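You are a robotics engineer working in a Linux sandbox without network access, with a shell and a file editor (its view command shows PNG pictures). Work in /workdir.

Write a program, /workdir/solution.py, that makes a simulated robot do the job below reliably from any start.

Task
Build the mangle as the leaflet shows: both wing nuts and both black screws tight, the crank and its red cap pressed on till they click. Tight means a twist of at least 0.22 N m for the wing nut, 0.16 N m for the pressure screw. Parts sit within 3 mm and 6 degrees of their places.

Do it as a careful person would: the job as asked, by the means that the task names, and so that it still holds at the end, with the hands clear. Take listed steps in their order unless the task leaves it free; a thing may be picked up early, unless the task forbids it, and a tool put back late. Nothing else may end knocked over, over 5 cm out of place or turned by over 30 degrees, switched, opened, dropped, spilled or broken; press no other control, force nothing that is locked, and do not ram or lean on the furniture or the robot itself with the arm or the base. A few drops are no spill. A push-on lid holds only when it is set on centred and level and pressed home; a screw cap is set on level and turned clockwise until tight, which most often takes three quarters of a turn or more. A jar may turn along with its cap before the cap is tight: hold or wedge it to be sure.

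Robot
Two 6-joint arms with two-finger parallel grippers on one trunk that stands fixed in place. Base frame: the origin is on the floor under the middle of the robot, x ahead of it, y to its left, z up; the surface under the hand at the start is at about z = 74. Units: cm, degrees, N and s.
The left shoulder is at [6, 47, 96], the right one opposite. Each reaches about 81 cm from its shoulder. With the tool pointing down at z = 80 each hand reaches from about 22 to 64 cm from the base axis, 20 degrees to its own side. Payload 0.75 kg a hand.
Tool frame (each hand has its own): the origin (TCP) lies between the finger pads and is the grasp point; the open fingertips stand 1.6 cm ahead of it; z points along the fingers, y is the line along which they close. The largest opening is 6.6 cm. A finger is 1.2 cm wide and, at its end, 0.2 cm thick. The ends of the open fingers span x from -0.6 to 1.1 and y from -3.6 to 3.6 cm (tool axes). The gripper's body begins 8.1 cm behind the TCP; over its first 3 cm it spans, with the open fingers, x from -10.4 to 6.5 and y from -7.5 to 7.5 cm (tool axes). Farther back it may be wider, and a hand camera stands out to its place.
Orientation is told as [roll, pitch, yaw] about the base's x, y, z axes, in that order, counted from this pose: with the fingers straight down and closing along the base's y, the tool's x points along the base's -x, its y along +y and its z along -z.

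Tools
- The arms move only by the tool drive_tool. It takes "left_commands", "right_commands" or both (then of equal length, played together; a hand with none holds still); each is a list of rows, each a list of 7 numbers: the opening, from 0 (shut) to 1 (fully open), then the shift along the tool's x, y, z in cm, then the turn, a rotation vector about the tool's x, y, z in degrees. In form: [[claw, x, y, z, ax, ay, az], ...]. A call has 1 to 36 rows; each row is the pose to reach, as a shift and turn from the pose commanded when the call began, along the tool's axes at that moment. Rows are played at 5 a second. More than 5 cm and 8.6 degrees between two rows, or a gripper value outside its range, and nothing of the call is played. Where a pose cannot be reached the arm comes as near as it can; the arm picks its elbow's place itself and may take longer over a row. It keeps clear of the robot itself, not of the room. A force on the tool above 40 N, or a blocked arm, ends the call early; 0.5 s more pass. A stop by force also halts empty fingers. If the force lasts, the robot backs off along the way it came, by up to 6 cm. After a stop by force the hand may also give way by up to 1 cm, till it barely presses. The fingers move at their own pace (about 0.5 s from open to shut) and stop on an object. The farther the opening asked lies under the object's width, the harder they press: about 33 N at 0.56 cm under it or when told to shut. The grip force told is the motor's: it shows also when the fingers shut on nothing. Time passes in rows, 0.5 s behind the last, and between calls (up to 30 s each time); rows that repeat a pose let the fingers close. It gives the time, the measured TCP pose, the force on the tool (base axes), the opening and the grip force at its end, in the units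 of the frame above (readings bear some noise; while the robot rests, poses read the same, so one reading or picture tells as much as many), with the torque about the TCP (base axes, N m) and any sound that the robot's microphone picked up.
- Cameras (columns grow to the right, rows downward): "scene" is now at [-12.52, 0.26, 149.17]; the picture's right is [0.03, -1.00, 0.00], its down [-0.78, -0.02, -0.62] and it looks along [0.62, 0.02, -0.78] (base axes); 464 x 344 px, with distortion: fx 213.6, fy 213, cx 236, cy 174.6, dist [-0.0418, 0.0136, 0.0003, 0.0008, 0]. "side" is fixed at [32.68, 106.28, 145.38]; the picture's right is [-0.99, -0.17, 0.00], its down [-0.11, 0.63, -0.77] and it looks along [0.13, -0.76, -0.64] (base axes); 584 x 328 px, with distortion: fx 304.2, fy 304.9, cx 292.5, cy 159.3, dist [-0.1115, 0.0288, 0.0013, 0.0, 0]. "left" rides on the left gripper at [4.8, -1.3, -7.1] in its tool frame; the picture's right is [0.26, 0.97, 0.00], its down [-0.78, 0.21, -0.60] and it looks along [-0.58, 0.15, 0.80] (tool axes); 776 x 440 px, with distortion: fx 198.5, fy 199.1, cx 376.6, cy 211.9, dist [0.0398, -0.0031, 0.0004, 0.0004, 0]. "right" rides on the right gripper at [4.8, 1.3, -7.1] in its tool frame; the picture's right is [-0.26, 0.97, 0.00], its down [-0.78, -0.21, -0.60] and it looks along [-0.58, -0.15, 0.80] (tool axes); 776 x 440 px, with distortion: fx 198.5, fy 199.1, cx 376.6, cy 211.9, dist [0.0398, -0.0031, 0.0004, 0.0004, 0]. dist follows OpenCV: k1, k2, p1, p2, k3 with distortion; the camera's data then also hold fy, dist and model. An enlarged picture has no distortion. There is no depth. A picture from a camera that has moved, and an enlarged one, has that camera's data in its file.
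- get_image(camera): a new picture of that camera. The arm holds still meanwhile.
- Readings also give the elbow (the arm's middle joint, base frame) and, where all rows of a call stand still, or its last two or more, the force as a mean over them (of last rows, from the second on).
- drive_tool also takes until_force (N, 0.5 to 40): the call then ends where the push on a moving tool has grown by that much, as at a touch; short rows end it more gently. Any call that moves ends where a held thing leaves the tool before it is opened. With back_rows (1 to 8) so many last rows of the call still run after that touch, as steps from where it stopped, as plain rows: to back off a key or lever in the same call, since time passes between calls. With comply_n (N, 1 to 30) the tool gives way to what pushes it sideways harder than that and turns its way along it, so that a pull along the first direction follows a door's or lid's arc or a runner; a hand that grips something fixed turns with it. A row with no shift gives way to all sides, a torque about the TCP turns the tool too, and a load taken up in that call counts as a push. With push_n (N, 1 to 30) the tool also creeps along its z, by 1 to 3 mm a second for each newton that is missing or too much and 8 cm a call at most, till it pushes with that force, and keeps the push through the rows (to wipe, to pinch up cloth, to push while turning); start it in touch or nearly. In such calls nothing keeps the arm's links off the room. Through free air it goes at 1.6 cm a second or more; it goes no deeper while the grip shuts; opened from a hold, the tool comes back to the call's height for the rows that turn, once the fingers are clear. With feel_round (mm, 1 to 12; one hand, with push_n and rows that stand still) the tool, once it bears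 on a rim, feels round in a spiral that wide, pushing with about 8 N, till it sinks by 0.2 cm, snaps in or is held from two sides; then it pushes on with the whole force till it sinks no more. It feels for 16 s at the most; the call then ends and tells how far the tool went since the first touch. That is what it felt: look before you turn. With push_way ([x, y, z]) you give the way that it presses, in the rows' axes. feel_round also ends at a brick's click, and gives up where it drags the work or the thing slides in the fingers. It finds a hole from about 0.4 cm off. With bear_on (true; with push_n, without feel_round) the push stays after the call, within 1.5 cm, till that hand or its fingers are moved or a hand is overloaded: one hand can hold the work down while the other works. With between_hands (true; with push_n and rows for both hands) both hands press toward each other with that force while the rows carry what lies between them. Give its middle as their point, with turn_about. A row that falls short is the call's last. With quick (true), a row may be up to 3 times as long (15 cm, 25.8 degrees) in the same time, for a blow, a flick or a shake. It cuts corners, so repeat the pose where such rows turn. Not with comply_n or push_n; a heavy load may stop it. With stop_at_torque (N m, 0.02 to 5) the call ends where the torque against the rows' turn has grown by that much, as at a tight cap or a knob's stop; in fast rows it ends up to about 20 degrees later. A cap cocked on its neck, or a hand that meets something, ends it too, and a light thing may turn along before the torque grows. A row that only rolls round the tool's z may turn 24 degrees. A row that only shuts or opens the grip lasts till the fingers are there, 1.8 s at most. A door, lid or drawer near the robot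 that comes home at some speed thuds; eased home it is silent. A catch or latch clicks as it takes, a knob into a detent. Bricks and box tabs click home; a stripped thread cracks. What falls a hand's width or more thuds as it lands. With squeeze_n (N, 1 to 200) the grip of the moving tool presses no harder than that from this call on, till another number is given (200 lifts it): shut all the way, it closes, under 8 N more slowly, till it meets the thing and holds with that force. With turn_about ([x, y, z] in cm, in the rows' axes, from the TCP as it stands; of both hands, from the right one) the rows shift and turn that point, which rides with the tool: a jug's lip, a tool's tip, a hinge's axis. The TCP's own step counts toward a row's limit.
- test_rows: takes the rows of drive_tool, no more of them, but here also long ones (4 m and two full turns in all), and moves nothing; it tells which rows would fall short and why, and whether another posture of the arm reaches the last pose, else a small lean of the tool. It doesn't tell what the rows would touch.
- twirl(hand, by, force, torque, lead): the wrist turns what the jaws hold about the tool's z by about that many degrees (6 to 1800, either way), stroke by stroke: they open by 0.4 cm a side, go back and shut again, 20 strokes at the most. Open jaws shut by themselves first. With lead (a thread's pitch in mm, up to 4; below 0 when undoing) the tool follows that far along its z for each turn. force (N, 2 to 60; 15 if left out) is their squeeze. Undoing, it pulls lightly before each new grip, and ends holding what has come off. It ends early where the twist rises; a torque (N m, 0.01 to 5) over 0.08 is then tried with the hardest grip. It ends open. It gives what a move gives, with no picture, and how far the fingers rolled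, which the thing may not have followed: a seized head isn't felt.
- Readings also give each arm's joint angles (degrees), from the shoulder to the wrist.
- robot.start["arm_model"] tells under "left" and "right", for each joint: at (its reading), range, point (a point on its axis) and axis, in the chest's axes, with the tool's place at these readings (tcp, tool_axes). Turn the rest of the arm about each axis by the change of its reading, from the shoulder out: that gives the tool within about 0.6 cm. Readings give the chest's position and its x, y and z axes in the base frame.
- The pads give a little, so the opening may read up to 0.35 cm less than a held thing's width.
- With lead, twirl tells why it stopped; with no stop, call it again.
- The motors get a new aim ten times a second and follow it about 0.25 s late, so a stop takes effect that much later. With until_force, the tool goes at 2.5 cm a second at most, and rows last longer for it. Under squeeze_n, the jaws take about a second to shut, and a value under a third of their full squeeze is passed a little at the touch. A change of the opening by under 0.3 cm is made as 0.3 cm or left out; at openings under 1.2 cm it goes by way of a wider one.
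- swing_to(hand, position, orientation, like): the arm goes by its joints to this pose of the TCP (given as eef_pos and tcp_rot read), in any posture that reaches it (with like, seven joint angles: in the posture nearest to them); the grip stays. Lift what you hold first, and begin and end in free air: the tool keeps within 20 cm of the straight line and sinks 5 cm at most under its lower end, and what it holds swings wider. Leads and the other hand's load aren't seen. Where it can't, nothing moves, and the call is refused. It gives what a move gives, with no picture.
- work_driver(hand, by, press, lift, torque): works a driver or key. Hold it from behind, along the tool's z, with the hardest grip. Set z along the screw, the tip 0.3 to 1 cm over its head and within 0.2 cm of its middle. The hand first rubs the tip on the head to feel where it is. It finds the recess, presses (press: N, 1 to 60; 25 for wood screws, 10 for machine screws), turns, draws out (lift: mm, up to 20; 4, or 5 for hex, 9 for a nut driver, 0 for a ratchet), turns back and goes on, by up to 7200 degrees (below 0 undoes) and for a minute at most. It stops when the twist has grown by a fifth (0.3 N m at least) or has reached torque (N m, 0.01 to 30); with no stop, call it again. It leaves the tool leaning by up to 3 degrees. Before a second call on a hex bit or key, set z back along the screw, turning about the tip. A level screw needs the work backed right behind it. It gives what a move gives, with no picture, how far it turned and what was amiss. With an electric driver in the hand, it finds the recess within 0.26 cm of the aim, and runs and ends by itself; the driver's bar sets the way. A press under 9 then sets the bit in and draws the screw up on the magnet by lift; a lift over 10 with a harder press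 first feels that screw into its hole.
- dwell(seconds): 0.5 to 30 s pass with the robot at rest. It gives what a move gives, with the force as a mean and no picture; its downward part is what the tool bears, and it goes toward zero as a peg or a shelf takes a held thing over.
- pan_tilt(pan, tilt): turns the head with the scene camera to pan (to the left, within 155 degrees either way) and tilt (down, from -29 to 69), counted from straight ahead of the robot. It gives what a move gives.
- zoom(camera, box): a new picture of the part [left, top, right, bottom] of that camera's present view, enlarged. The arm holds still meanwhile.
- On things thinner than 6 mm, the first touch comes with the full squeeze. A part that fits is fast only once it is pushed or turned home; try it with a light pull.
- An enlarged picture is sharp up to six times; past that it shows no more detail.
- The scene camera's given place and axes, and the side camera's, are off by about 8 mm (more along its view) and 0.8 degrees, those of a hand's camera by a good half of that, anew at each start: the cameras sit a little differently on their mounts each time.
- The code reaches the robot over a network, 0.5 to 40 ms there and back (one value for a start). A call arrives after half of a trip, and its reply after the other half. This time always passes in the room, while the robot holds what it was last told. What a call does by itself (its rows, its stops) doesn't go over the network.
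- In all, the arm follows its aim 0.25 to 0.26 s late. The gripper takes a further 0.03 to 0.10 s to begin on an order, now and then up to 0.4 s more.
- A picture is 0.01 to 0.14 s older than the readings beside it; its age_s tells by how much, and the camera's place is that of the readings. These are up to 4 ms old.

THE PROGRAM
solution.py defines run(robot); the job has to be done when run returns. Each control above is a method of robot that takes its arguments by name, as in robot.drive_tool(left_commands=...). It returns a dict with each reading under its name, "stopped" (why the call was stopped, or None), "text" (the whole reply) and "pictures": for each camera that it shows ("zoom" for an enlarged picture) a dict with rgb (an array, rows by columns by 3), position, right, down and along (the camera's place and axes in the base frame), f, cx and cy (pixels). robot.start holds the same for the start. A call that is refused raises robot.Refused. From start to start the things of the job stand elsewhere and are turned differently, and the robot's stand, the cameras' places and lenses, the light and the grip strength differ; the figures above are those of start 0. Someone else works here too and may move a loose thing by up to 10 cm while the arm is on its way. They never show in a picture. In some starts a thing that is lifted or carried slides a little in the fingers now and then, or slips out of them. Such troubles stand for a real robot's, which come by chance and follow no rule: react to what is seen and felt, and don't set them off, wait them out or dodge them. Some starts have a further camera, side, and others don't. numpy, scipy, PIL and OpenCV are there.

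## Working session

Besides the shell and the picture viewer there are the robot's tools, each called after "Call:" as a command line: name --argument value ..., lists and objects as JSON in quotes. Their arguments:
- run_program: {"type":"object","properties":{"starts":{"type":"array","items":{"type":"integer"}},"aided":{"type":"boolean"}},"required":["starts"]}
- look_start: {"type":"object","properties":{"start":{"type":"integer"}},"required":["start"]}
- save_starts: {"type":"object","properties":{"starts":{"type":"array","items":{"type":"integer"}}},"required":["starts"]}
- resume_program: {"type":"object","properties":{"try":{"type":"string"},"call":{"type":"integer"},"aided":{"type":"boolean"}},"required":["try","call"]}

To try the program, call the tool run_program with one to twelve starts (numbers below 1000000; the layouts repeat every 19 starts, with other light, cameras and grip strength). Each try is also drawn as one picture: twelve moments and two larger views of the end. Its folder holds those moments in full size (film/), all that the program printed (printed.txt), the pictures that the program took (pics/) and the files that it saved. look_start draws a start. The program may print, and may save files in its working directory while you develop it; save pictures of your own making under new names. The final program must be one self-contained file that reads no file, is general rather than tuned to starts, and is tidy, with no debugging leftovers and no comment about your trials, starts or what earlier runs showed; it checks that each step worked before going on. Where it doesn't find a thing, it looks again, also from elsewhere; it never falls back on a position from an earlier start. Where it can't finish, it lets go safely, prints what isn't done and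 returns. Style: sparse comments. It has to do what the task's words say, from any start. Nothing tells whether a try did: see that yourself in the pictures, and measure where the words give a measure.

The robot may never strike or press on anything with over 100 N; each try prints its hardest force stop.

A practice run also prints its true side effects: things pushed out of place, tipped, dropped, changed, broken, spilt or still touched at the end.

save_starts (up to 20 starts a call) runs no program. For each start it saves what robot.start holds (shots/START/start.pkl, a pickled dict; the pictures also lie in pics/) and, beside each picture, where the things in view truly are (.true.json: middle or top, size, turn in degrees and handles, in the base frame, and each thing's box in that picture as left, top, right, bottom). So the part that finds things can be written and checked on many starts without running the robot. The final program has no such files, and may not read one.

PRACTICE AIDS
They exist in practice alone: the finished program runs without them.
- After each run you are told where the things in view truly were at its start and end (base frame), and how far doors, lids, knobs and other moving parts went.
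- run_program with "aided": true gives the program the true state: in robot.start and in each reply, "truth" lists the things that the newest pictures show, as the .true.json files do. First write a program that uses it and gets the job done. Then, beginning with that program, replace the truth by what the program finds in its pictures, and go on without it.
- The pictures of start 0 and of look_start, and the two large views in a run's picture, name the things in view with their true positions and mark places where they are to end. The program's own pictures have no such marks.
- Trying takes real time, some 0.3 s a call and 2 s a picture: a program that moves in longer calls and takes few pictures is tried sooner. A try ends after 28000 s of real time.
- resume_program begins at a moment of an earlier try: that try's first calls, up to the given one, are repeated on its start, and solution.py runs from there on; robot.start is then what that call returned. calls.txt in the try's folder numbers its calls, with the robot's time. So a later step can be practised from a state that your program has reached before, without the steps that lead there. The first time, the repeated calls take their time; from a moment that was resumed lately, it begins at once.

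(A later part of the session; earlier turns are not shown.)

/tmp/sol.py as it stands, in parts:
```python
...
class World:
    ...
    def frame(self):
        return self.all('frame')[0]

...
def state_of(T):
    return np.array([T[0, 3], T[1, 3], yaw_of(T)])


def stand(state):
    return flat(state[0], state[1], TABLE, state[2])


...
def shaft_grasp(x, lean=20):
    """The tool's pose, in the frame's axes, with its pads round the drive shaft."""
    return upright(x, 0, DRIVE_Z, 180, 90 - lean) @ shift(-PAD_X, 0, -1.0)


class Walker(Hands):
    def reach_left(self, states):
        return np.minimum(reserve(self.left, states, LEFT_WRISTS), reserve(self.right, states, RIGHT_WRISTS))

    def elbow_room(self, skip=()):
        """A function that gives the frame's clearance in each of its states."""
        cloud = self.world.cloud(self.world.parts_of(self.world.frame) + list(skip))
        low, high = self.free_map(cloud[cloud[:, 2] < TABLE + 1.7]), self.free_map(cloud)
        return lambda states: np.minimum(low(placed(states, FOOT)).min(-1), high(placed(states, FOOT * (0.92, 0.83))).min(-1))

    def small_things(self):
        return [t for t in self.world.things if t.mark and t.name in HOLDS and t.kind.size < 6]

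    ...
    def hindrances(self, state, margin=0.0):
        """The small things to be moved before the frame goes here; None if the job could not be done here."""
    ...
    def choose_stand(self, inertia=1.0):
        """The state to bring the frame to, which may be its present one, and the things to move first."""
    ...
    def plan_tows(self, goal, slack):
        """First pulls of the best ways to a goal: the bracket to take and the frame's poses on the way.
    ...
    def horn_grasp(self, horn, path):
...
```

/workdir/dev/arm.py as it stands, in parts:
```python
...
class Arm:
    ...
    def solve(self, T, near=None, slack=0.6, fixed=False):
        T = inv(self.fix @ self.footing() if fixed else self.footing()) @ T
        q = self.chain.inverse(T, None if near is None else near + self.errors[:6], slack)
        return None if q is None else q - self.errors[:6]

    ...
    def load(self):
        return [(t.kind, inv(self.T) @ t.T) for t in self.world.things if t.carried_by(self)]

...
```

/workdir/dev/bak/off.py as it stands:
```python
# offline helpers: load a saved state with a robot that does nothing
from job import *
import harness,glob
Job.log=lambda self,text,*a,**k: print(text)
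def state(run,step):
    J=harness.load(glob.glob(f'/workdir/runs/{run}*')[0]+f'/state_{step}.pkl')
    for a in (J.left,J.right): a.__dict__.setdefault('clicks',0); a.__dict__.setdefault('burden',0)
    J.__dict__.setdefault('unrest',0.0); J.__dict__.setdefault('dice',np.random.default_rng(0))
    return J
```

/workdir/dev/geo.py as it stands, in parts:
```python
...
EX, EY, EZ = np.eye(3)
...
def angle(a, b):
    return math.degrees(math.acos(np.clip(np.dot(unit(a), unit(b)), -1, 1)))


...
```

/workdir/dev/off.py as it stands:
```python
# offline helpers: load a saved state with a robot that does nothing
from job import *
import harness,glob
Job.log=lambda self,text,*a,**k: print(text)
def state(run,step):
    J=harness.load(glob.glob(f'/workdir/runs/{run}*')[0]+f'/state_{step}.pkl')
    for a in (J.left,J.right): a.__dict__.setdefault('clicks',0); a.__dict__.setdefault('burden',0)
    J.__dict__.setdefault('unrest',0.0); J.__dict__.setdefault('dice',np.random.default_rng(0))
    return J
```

View /workdir/pics/a.png

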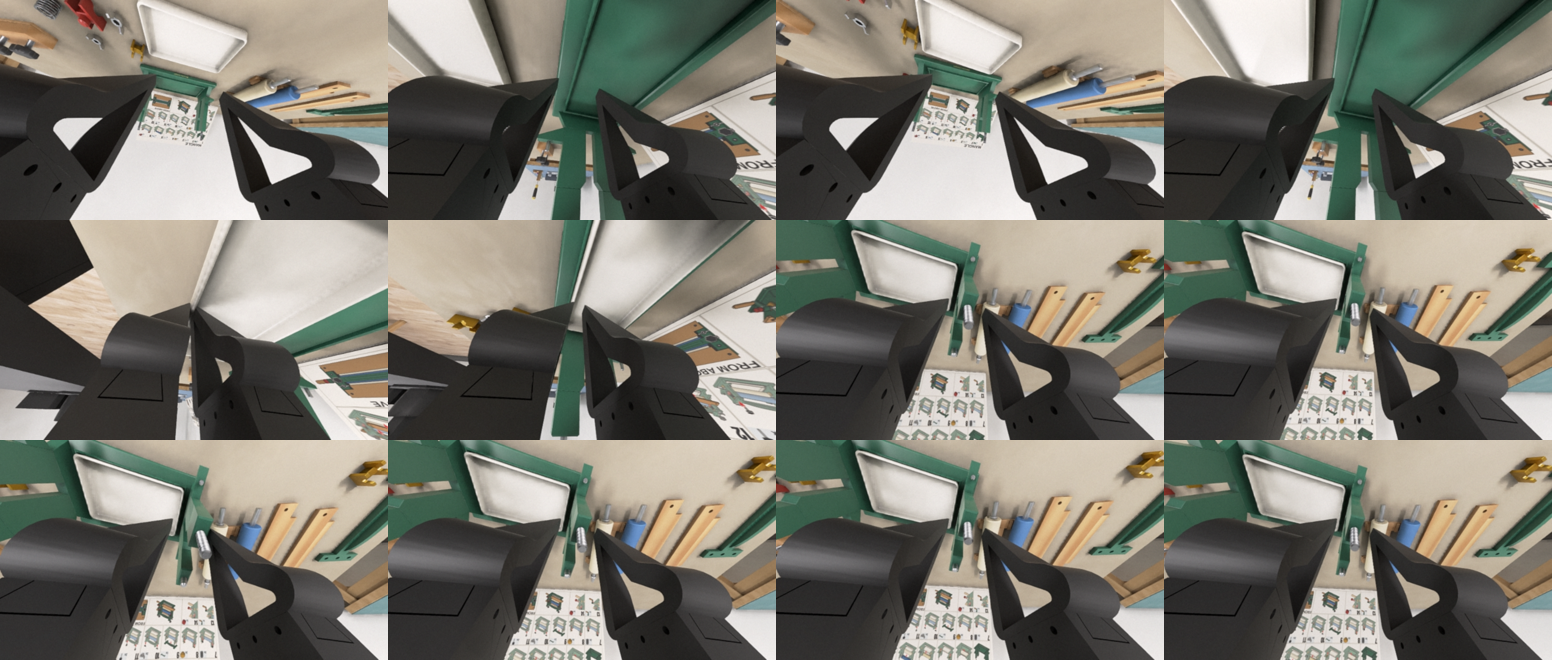

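```bash
cd /workdir/dev; cat > t70.py <<'EOF'
from off import *
import json,glob
J=state('078_start100','walk_frame')
w=J.world
for st in ((36.3,13.8,-108),(36.3,14.1,-107.2),(37.1,13.5,-108.1)):
    w.frame.lay(stand(np.array(st))); here=np.array(st)
    h=J.hindrances(here)
    print(st,'reach',J.reach_left(here).round(1),'room',J.elbow_room(J.small_things())(here).round(1),'hind',h and [t.name for t in h], [J.right.solve(stand(here)@shaft_grasp(x)) for x in (13,19)])
    g,h=J.choose_stand(3.5); print('   goal',g,[t.name for t in h])
    for n,(horn,path) in zip(range(4),J.plan_tows(g,1.2)):
        G=J.horn_grasp(horn,path); print('     ',horn,state_of(path[-1]),G is not None and (G[:3,3],angle(G[:3,2],-EZ)))
for f in sorted(glob.glob('/workdir/runs/077_start100/pics/*left.json')):
    d=json.load(open(f)); n=int(f.split('/')[-1][:3])
    if n>215: print(n,d['position'],np.round(d['along'],2),end=' | ' )
EOF
python t70.py; echo; sed -n '372,423p' ../runs/077_start100/calls.txt | awk '{printf "%s:%s:%s ", $1,$2,substr($4,1,3)}'; sed -n 60,163p geo.py
```

```text
(36.3, 13.8, -108) reach 3.0 room -0.0 hind None [array([  55.64,   39.72,  116.18,  159.09,   47.54, -172.63]), None]
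   goal [  37.    13.8 -105. ] []
      [-10.5  -7. ] [  35.98   13.71 -106.5 ] (array([-10.5,  -2.7,  12.8]), 0.0)
      [-10.5  -7. ] [  36.62   13.89 -109.5 ] (array([-10.5,  -2.7,  12.8]), 0.0)
      [-10.5  -7. ] [  39.38   12.77 -122.  ] (array([-10.5,  -2.7,  12.8]), 0.0)
      [-10.5  -7. ] [  36.43   12.27 -106.5 ] (array([-10.5,  -2.7,  12.8]), 0.0)
(36.3, 14.1, -107.2) reach 3.2 room -0.0 hind [] [array([  55.22,   40.02,  115.3 ,  157.34,   47.19, -171.7 ]), array([  51.85,   36.14,  127.99,  156.13,   55.73, -174.81])]
   goal [  37.    14.1 -105. ] []
      [-10.5  -7. ] [  36.62   14.19 -108.7 ] (array([-10.5,  -2.7,  12.8]), 0.0)
      [-10.5  -7. ] [  35.98   14.   -105.7 ] (array([-10.5,  -2.7,  12.8]), 0.0)
      [-10.5  -7. ] [  37.15   14.32 -111.2 ] (array([-10.5,  -2.7,  12.8]), 0.0)
      [-10.5  -7. ] [  36.45   12.58 -105.7 ] (array([-10.5,  -2.7,  12.8]), 0.0)
(37.1, 13.5, -108.1) reach 2.4 room 0.7 hind [] [array([  54.41,   39.87,  115.73,  157.56,   47.43, -171.89]), array([  51.04,   36.03,  128.39,  156.32,   56.  , -174.98])]
   goal [  37.1   13.5 -108.1] []
      [10.5 -7. ] [  37.31   13.24 -106.6 ] (array([10.5, -2.7, 12.8]), 0.0)
      [-10.5  -7. ] [  37.42   13.58 -109.6 ] (array([-10.5,  -2.7,  12.8]), 0.0)
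      [-10.5  -7. ] [  36.78   13.41 -106.6 ] (array([-10.5,  -2.7,  12.8]), 0.0)
      [10.5 -7. ] [ 39.28  11.33 -94.1 ] (array([10.5, -2.7, 12.8]), 0.0)
222 [33.84, 0.92, 86.44] [ 0.98 -0.01 -0.2 ] | 224 [44.71, 23.62, 92.83] [ 0.1  -0.25 -0.96] | 237 [35.02, 18.64, 92.41] [ 0.19 -0.19 -0.96] | 239 [40.16, -1.96, 92.66] [ 0.13 -0.19 -0.97] | 251 [36.05, 1.21, 92.54] [ 0.11 -0.22 -0.97] | 253 [38.77, 22.05, 93.9] [-0.04 -0.23 -0.97] | 264 [34.45, 19.5, 93.8] [-0.   -0.24 -0.97] | 266 [30.98, -5.47, 89.27] [ 0.87  0.3  -0.4 ] | 280 [22.79, 3.14, 89.47] [ 0.92 -0.04 -0.39] | 282 [27.29, 23.19, 89.24] [ 0.93 -0.02 -0.36] | 294 [19.63, 20.08, 89.09] [ 0.91  0.2  -0.38] | 296 [21.44, -1.42, 89.27] [ 0.89  0.21 -0.39] | 307 [18.44, 2.08, 89.03] [ 0.92  0.09 -0.39] | 310 [30.03, 1.12, 100.47] [ 0.56  0.06 -0.83] | 323 [25.63, 4.38, 100.41] [ 0.55 -0.07 -0.83] | 325 [31.93, 24.17, 100.14] [ 0.6  -0.05 -0.8 ] | 336 [32.29, 24.51, 100.22] [ 0.58 -0.07 -0.81] | 338 [31.94, 24.37, 100.09] [ 0.6  -0.07 -0.8 ] | 349 [31.37, 24.08, 100.03] [ 0.59 -0.04 -0.8 ] | 352 [31.53, 24.18, 100.14] [ 0.59 -0.05 -0.81] | 362 [32.15, 24.33, 100.3] [ 0.59 -0.06 -0.81] | 364 [31.79, 24.37, 100.09] [ 0.6  -0.06 -0.8 ] | 374 [32.46, 24.32, 100.23] [ 0.59 -0.07 -0.81] | 377 [32.17, 24.5, 100.15] [ 0.59 -0.07 -0.8 ] | 387 [31.92, 24.39, 99.95] [ 0.6  -0.06 -0.8 ] | 389 [32.11, 24.39, 100.05] [ 0.59 -0.07 -0.8 ] | 400 [31.59, 24.29, 99.92] [ 0.59 -0.04 -0.81] | 403 [31.7, 24.23, 100.16] [ 0.6  -0.06 -0.8 ] | 413 [32.25, 24.35, 100.17] [ 0.59 -0.06 -0.81] | 415 [31.85, 24.46, 100.12] [ 0.6  -0.06 -0.8 ] | 427 [31.14, 24.16, 99.62] [ 0.59 -0.03 -0.81] | 430 [31.07, 24.26, 100.1] [ 0.59 -0.03 -0.81] | 445 [32.06, 23.5, 98.59] [ 0.55 -0.03 -0.83] | 447 [31.51, 24.37, 99.48] [ 0.59 -0.05 -0.8 ] | 453 [31.7,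 24.58, 100.11] [ 0.6  -0.06 -0.8 ] | 460 [31.36, 24.66, 99.84] [ 0.59 -0.06 -0.8 ] | 
372:497.6:get 373:501.3:dri 374:501.3:get 375:502.6:dri 376:503.3:dri 377:504.2:dri 378:504.9:dri 379:505.7:dri 380:506.4:dri 381:508.1:dri 382:509.2:dri 383:509.9:dri 384:510.8:dri 385:511.9:dri 386:511.9:get 387:516.1:dri 388:516.1:get 389:517.3:dri 390:518.0:dri 391:518.8:dri 392:519.7:dri 393:520.4:dri 394:521.1:dri 395:522.0:dri 396:523.7:dri 397:524.6:dri 398:525.5:dri 399:526.5:dri 400:527.6:dri 401:528.5:dri 402:529.6:dri 403:529.6:get 404:533.4:dri 405:533.4:get 406:534.8:dri 407:535.8:dri 408:536.7:dri 409:539.5:dri 410:540.2:swi 411:540.2:get 412:541.6:dri 413:542.6:dri 414:543.5:dri 415:546.4:dri 416:547.1:swi 417:547.1:get 418:548.6:dri 419:549.3:dri 420:550.2:dri 421:553.3:dri 422:554.0:swi 423:555.0:dri 
def apply(T, p):
    return np.asarray(p, float) @ T[:3, :3].T + T[:3, 3]


def yaw_of(T):
    return math.degrees(math.atan2(T[1, 0], T[0, 0]))


def angle(a, b):
    return math.degrees(math.acos(np.clip(np.dot(unit(a), unit(b)), -1, 1)))


def gap(A, B):
    return np.linalg.norm(A[:3, 3] - B[:3, 3]), np.linalg.norm(rotvec(A[:3, :3].T @ B[:3, :3]))


def blend(A, B, s):
    R = A[:3, :3] @ rot(s * rotvec(A[:3, :3].T @ B[:3, :3]))
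    return pose(A[:3, 3] + s * (B[:3, 3] - A[:3, 3]), R)


def swivel(a, b):
    """The shortest rotation that takes direction a to direction b."""
    axis = np.cross(unit(a), unit(b))
    n = np.linalg.norm(axis)
    return np.eye(3) if n < 1e-9 else rot(axis / n * angle(a, b))


def read_pose(reply, side):
    R = Rotation.from_euler('xyz', reply[side + '_tcp_rot'], degrees=True).as_matrix()
    return pose(reply[side + '_eef_pos'], R @ DOWN)


class Chain:
    """Kinematics of one arm, from the arm model in the start readings."""

    def __init__(self, start, side):
        model = start['arm_model'][side]
        used = [0, 1, 3, 4, 5, 6]
        at = np.array(model['at'], float)[used]
        self.limits = np.array(model['range'], float)[used]
        points = np.array(model['point'], float)[used] + start['chest position']
        self.sign = float(np.sign(model['axis'][0][2]))
        self.base = points[1]
        out = rot((0, 0, self.sign * at[0])) @ EX
        upper = points[2] - points[1]
        self.upper = np.linalg.norm(upper)
        self.crook = math.degrees(math.atan2(upper @ out, upper[2])) - at[1]
        self.fore = np.linalg.norm(points[4] - points[2])
        self.hand = np.linalg.norm(np.array(model['tcp']) + start['chest position'] - points[4])
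        self.mount = np.array([[0.0, 0, 1], [0, 1, 0], [-1, 0, 0]])
        self.signs = np.array([self.sign, 1, 1, self.sign, 1, self.sign])

    def frames(self, q):
        """Joint points, joint axes and the tool pose."""
        q = np.asarray(q, float) * self.signs
        R0 = rot((0, 0, q[0]))
        R1 = R0 @ rot((0, q[1] + self.crook, 0))
        elbow = self.base + R1[:, 2] * self.upper
        R2 = R0 @ rot((0, q[1] + q[2] - 90, 0))
        wrist = elbow + R2[:, 0] * self.fore
        R3 = R2 @ rot((q[3], 0, 0))
        R4 = R3 @ rot((0, q[4], 0))
        R5 = R4 @ rot((q[5], 0, 0))
        points = np.array([self.base, self.base, elbow, wrist, wrist, wrist])
        axes = np.array([EZ, R0[:, 1], R0[:, 1], R2[:, 0], R3[:, 1], R4[:, 0]]) * self.signs[:, None]
        return points, axes, pose(wrist + R5[:, 0] * self.hand, R5 @ self.mount)

    def forward(self, q):
        return self.frames(q)[2]

    def jacobian(self, q):
        """Shift (cm) and turn (degrees) of the tool for each degree of each joint."""
        points, axes, T = self.frames(q)
        return np.vstack([np.radians(np.cross(axes, T[:3, 3] - points)).T, axes.T])

    def inverse(self, T, near=None, slack=0.0):
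        """Joint angles for a tool pose, or None where it is out of reach."""
        w = T[:3, 3] - T[:3, 2] * self.hand - self.base
        d = np.linalg.norm(w)
        if d > self.upper + self.fore - slack or d < 8:
            return None
        azimuth = math.degrees(math.atan2(w[1], w[0]))
        bend = math.degrees(math.acos((d * d - self.upper ** 2 - self.fore ** 2) / (2 * self.upper * self.fore)))
        lift = math.degrees(math.acos((d * d + self.upper ** 2 - self.fore ** 2) / (2 * d * self.upper)))
        q1 = math.degrees(math.atan2(math.hypot(w[0], w[1]), w[2])) - lift - self.crook
        q2 = bend + self.crook
        M = (rot((0, 0, azimuth)) @ rot((0, q1 + q2 - 90, 0))).T @ T[:3, :3] @ self.mount.T
        best = None
        for s in (1, -1):
            q4 = s * math.degrees(math.acos(np.clip(M[0, 0], -1, 1)))
            q3 = math.degrees(math.atan2(s * M[1, 0], -s * M[2, 0]))
            q5 = math.degrees(math.atan2(s * M[0, 1], s * M[0, 2]))
            q = np.array([azimuth, q1, q2, q3, q4, q5]) * self.signs
            if near is not None:
                q[3:] = near[3:] + wrap(q[3:] - near[3:])
                if best is None or np.abs(q - near).sum() < np.abs(best - near).sum():
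                    best = q
            elif s == 1:
                best = q
        if (best < self.limits[:, 0] + 2 * slack).any() or (best > self.limits[:, 1] - 2 * slack).any():
            return None
        return best
```

```bash
cd /workdir/dev; ls; cat walk.py
```

```text
__pycache__
an.py
arm.py
bak
bl
build.py
cage.py
cal3.pkl
cam8.pkl
clean_077.txt
dl
dl.py
drive.py
droptest.py
e1.py
ed.py
ex.py
exp.py
fliptest.py
found13.pkl
fr3.pkl
frameP.pkl
geo.py
hands.py
harness.py
job.py
job_old.py
lg
manual.py
mosaic.py
off.py
pfit.py
plot.py
rests.py
rs
seat.py
shapes.py
sheet.py
show.py
slips.py
stk
t1.py
t10.py
t11.py
t12.py
t13.py
t14.py
t15.py
t16.py
t17.py
t18.py
t19.py
t2.py
t20.py
t21.py
t22.py
t23.py
t24.py
t25.py
t26.py
t27.py
t3.py
t30.py
t4.py
t40.py
t41.py
t42.py
t43.py
t44.py
t45.py
t46.py
t47.py
t48.py
t49.py
t5.py
t50.py
t51.py
t52.py
t53.py
t54.py
t55.py
t6.py
t60.py
t61.py
t62.py
t7.py
t70.py
t8.py
t9.py
tows.py
truth.py
views13.pkl
vis.py
walk.py
wk
world.py
from hands import *

# ---------------------------------------------------------------- bringing the frame within reach

BRACKET_LOAD = 13.0
FOOT = np.array([(x, k * 7.7) for x in np.linspace(-12.2, 12.2, 15) for k in (1, -1)]
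                + [(k * 12.2, y) for y in np.linspace(-6, 6, 8) for k in (1, -1)])
HORNS = np.array([(-WALL_X, -7.0), (WALL_X, -7.0)])
# along the wall, height, lean and merit of the grasps for towing: on a bracket, or else on the post above it
TOW_HOLDS = [(-7.0, 6.4, lean, lean / 20) for lean in (25, 35, 45, 55, 65)] + [(-3.0, 12.4, lean, -1.5) for lean in (0, 15)]
LEFT_WRISTS = np.array([(k * WALL_X, 0, 45.9) for k in (1, -1)] + [(k * WALL_X, k * STUD_Y, 43.6) for k in (1, -1)]
                       + [(0, 12.0, 30.4)])
RIGHT_WRISTS = np.array([(33.0, 0, 13.4), (39.0, 0, 13.4)])
DRIVE_Z = 6.4


def state_of(T):
    return np.array([T[0, 3], T[1, 3], yaw_of(T)])


def stand(state):
    return flat(state[0], state[1], TABLE, state[2])


def placed(states, points):
    """Points of the frame in the base frame, for many states (x, y, yaw) of it."""
    a = np.radians(states[..., 2:])
    x, y = points[..., 0], points[..., 1]
    return np.stack([states[..., :1] + np.cos(a) * x - np.sin(a) * y, states[..., 1:2] + np.sin(a) * x + np.cos(a) * y], -1)


def towed(states, horns, swings, slides, steps=6):
    """The states that the frame passes while a lifted bracket is swung round the far corner and drawn away from it."""
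    s = np.arange(1, steps + 1)[:, None] / steps
    pivots = placed(states, -horns[:, None])
    turned = np.concatenate([pivots + 0 * s, states[:, None, 2:] + swings[:, None, None] * s], 2)
    middles = horns[:, None] * (1 + slides[:, None, None] * s / np.linalg.norm(HORNS[0]))
    return np.concatenate([placed(turned, middles[:, :, None])[:, :, 0], turned[..., 2:]], 2)


def reserve(arm, states, wrists):
    """How much reach an arm has left at the worst of some places for its wrist."""
    across = np.linalg.norm(placed(states, wrists) - arm.chain.base[:2], axis=-1)
    return arm.chain.upper + arm.chain.fore - np.hypot(across, TABLE + wrists[:, 2] - arm.chain.base[2]).max(-1)


def shaft_grasp(x, lean=20):
    """The tool's pose, in the frame's axes, with its pads round the drive shaft."""
    return upright(x, 0, DRIVE_Z, 180, 90 - lean) @ shift(-PAD_X, 0, -1.0)


class Walker(Hands):
    def reach_left(self, states):
        return np.minimum(reserve(self.left, states, LEFT_WRISTS), reserve(self.right, states, RIGHT_WRISTS))

    def elbow_room(self, skip=()):
        """A function that gives the frame's clearance in each of its states."""
        cloud = self.world.cloud(self.world.parts_of(self.world.frame) + list(skip))
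        low, high = self.free_map(cloud[cloud[:, 2] < TABLE + 1.7]), self.free_map(cloud)
        return lambda states: np.minimum(low(placed(states, FOOT)).min(-1), high(placed(states, FOOT * (0.92, 0.83))).min(-1))

    def small_things(self):
        return [t for t in self.world.things if t.mark and t.name in HOLDS and t.kind.size < 6]

    def corridor(self, goal):
        """Points on the stretch of table that the frame sweeps on its way."""
        here = state_of(self.world.frame.T)
        inner = np.mgrid[-12.2:12.3:1.22, -7.7:7.8:1.1].reshape(2, -1).T
        points = placed(here + np.linspace(0, 1, 8)[:, None] * (goal - here), inner).reshape(-1, 2)
        return np.c_[points, np.full(len(points), TABLE)]

    def hindrances(self, state, margin=0.0):
        """The small things to be moved before the frame goes here; None if the job could not be done here."""
        frame, F = self.world.frame, stand(state)
        qs = [self.right.solve(F @ shaft_grasp(x)) for x in (13, 19)]
        if any(q is None or abs(q[4]) < 15 for q in qs):
            return None
        kept, swept = frame.mark, cKDTree(self.corridor(state)[:, :2])
        frame.lay(shift(0, margin, 0) @ F)
        rollers = all(self.options(self.left, t, grasps(t.name), first=True)
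                      for t in self.world.things if t.mark and 'roller' in t.name)
        frame.lay(F)
        near = [(swept.query(apply(t.T, t.kind.cloud)[:, :2])[0].min(), t) for t in self.small_things() if rollers]
        found = [t for d, t in near if d < 1.0 or d < 9 and not self.can_shift(t)]
        frame.mark = kept
        return found if rollers and all(self.can_shift(t) for t in found) else None

    def choose_stand(self, inertia=1.0):
        """The state to bring the frame to, which may be its present one, and the things to move first."""
        here, small = state_of(self.world.frame.T), self.small_things()
        states = np.mgrid[28:60:1.0, here[1] - 16:here[1] + 17:1.0, -135:-64:5].reshape(3, -1).T
        states = np.vstack([here, states[self.reach_left(states) > 0.8]])
        reach, room = self.reach_left(states), self.elbow_room(small)(states)
        walls = placed(states, np.array([(WALL_X, y) for y in (-4, 0, 4)]))
        crowd = sum(np.linalg.norm(walls - t.T[:2, 3], axis=2).min(1) < 8.5 for t in small)
        effort = np.linalg.norm((states - here) * (0.6, 1, 0.2), axis=1)
        lever = np.abs(((placed(states, EY[None])[:, 0] - states[:, :2]) * (states[:, :2] - self.right.chain.base[:2])).sum(1))
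        value = (1.2 * np.minimum(reach, 3) + 0.8 * np.minimum(room, 2.5) - 0.1 * effort - 0.25 * crowd
                 - inertia * (effort > 0) - 0.3 * np.maximum(lever - 32, 0))
        value[(room < np.where(effort > 0, 1.0, 0.2)) | (reach < 0.7)] = -np.inf
        for _ in range(80):
            state = states[value.argmax()]
            if np.isinf(value.max()):
                break
            found = self.hindrances(state, 0.0 if (state == here).all() else 1.0)
            if found is not None:
                return state, found
            value[np.abs((states - state) * (1, 1, 0.2)).sum(1) < 1.5 * (value.argmax() > 0) + 1e-6] = -np.inf
        raise Trouble('no place for the frame within reach')

    def horn_reach(self, states, horns):
        """How much reach the left arm has left for taking a bracket, at the best lean that keeps it off the deck."""
        leans = np.radians([25, 38, 50, 62])
        spots = placed(states[:, :, None], (horns[:, None] - np.outer(np.sin(leans), (0, 20)))[:, None, :, None])[..., 0, :]
        across = np.linalg.norm(spots - self.left.chain.base[:2], axis=-1)
        spare = self.left.chain.upper + self.left.chain.fore - np.hypot(across, 24 * np.cos(leans) - 14)
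        return np.where(spots[..., 0] > DECK[0, 0] + 1.5, spare, -9).min(1).max(-1)

    def plan_tows(self, goal, slack):
        """First pulls of the best ways to a goal: the bracket to take and the frame's poses on the way.
        The arm is too weak across its reach to slide the frame there."""
        here, base = state_of(self.world.frame.T), self.left.chain.base[:2]
        clearance = self.elbow_room()
        need = min(clearance(here), clearance(goal), 1.3) - 0.1
        moves = np.array([(k, j * swing, slide) for k in (0, 1) for swing in (1.5, 4, 7, 10, 14, 19, 25, 32) for j in (1, -1)
                          for slide in (-3, -1.5, 0, 1.5, 3, 5, 8)])
        states, firsts, spent, ends = here[None], np.array([-1]), np.zeros(1), {}
        for depth in range(8):
            i, j = (a.ravel() for a in np.mgrid[:len(states), :len(moves)])
            horns = HORNS[moves[j, 0].astype(int)]
            paths = towed(states[i], horns, *moves[j, 1:].T)
            off = np.linalg.norm((paths[:, -1] - goal) * (1, 1, 0.25), axis=1)
            way, at = placed(paths[:, 2], horns[:, None])[:, 0] - paths[:, 2, :2], paths[:, 2, :2] - base
            lever = np.abs(way[:, 0] * at[:, 1] - way[:, 1] * at[:, 0]) / np.linalg.norm(HORNS[0])
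            cost = spent[i] + 0.7 + 0.01 * np.abs(moves[j, 1]) + np.abs(moves[j, 2]) * (0.05 + 50 * (lever > 33))
            k = np.argsort(off + cost)[:6000]
            room = clearance(paths[k]).min(1)
            reach = self.horn_reach(np.stack([states[i[k]], paths[k, -1]], 1), horns[k])
            keep = (room >= need) & (reach > slack) & (cost[k] < 50)
            k, room = k[keep], room[keep]
            if not len(k):
                break
            cost[k] += 0.5 * np.maximum(2.5 - room, 0)
            first = np.where(firsts[i] < 0, j, firsts[i])
            for n in k[:600]:
                ends[first[n]] = min(ends.get(first[n], 1e9), 2 * off[n] + cost[n])
            k = k[np.sort(np.unique(np.round(paths[k, -1] * (0.8, 0.8, 0.3)), axis=0, return_index=True)[1])][:160]
            states, firsts, spent = paths[k, -1], first[k], cost[k]
        for j in sorted(ends, key=ends.get):
            horn = HORNS[int(moves[j, 0])]
            yield horn, [stand(s) for s in towed(here[None], horn[None], *moves[j, 1:, None])[0]]

    def horn_grasp(self, horn, path):
        frame, arm = self.world.frame, self.left
        cloud = self.world.cloud(self.world.parts_of(frame))
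        own = apply(frame.T, frame.kind.cloud)
        best = (-1e9, None)
        for (y, z, lean, merit), k in product(TOW_HOLDS, (1, -1)):
            G = upright(horn[0], y, z, 90 * k, lean * k) @ shift(-PAD_X, 0, -0.4)
            values = [self.rate(arm, frame.T @ G, np.vstack([cloud, own]), 3.6)]
            values += [self.rate(arm, F @ G, cloud, 3.6) for F in (path[len(path) // 2], path[-1])]
            lead = pose(1.5 * unit(((path[-1] - frame.T) @ G)[:3, 3]) + EZ) @ path[-1] @ G
            values.append(None if arm.room(lead, DECK, 0)[0] < 0.5 or arm.spare(lead) < 0.5 else 99)
            if None not in values and min(values) + merit > best[0]:
                best = (min(values) + merit, G)
        return best[1]

    def tow(self, G, path):
        """Draws the frame over the table by one of its brackets, taking some of its weight."""
        frame, arm = self.world.frame, self.left
        self.use(arm)
        planned = frame.T
        arm.travel(backed(frame.T @ G, 6), 3.6)
        self.locate(arm)
        if gap(planned, frame.T)[0] > 1.5:
            return
        path = [frame.T @ inv(planned) @ F for F in path]
        arm.line(frame.T @ G)
        arm.settle(frame.T @ G, 0.15, tries=2)
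        arm.grip(0, 60)
        self.log(f'tow {"LR"[int(G[0, 3] > 0)]} {angle(G[:3, 2], -EZ):.0f} to {state_of(path[-1])}')  #DBG
        path = list(takewhile(lambda F: arm.reaches(raised(F @ G, 1.2)), path))
        if 0.9 < arm.opening < 1.8 and path:
            start, end = arm.T, raised(path[-1] @ G, 0.4)
            with suppress(Bump, Barred, Lost):
                for arm.burden in (0.5 * BRACKET_LOAD, BRACKET_LOAD, 1.25 * BRACKET_LOAD):
                    arm.line(raised(start, 0.4), learn=False)
                    self.log(f'lifted {arm.burden} {(arm.T - start)[:3, 3]} {gap(arm.T, start)[1]:.1f} f {arm.force}')  #DBG
                    if (arm.T - start)[2, 3] > 0.3:
                        break
                arm.trace([raised(F @ G, 0.4) for F in path], False)
                for _ in range(3):
                    short = (end - arm.T)[:3, 3]
                    self.log(f'towed {short} f {arm.force} {arm.opening}')  #DBG
                    if np.linalg.norm(short) < 0.6 or np.linalg.norm(arm.force[:2]) > 22:
                        break
                    arm.send([pose(short * s * min(1.1, 2.0 / np.linalg.norm(short))) @ arm.command for s in (0.5, 1)])
            arm.burden = 0.0
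            arm.line(raised(arm.T, (start - arm.T)[2, 3]), 0.3, False)
            self.log(f'relaxed {(end - arm.T)[:3, 3]} f {arm.force} {arm.opening}')  #DBG
            reached = min([frame.T] + path, key=lambda F: gap(F @ G, arm.T)[0])
            frame.lay(pose((arm.T - reached @ G)[:3, 3] * (1, 1, 0)) @ reached)
        arm.grip(3.6)
        arm.line(backed(arm.T, 6))
        guess = frame.T  #DBG
        horn = shift(*G[:3, 3])
        self.locate(arm, [frame.T @ horn @ turn(0, 0, a) @ inv(horn) for a in (-12, -8, -4, 4, 8, 12)])
        self.log(f'frame {state_of(frame.T)} off the guess {untwist(inv(guess) @ frame.T)[[0, 1, 5]]}')  #DBG

    def park(self, thing, goal):
        """Moves a thing to the left, out of the way of the frame and of the hands that will work on it."""
        around = apply(stand(goal), np.mgrid[-19:26:1.0, -17:14:1.0, :1].reshape(3, -1).T)
        avoid = np.vstack([self.corridor(goal), around])
        self.shift_thing(thing, lambda place: self.options(self.left, thing, grasps(thing.name), place, True),
                         avoid=avoid, leftward=0.06)

    def walk_frame(self):
        """Walks the frame, bracket by bracket, to where the hands can work on all of it."""
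        frame, slack = self.world.frame, 1.2
        for count in range(20):
            here = state_of(frame.T)
            goal, hindrances = self.choose_stand(1.0 + 0.15 * count)
            self.log(f'walk {here} reach {self.reach_left(here):.1f} goal {goal} {self.reach_left(goal):.1f}')  #DBG
            for thing in hindrances:
                self.park(thing, goal)
            if (goal == here).all():
                return
            tows = ((n, self.horn_grasp(horn, path), path) for n, (horn, path) in enumerate(self.plan_tows(goal, slack)))
            n, G, path = next((tow for tow in tows if tow[1] is not None), (0, None, None))
            slack = min(slack + 0.5, 3.0) if n else slack
            if G is None:
                break
            try:
                self.tow(G, path)
            except (Bump, Barred):
                self.back_off()
            except Lost:
                self.regain(frame)
        raise Trouble('the frame could not be brought within reach')
```

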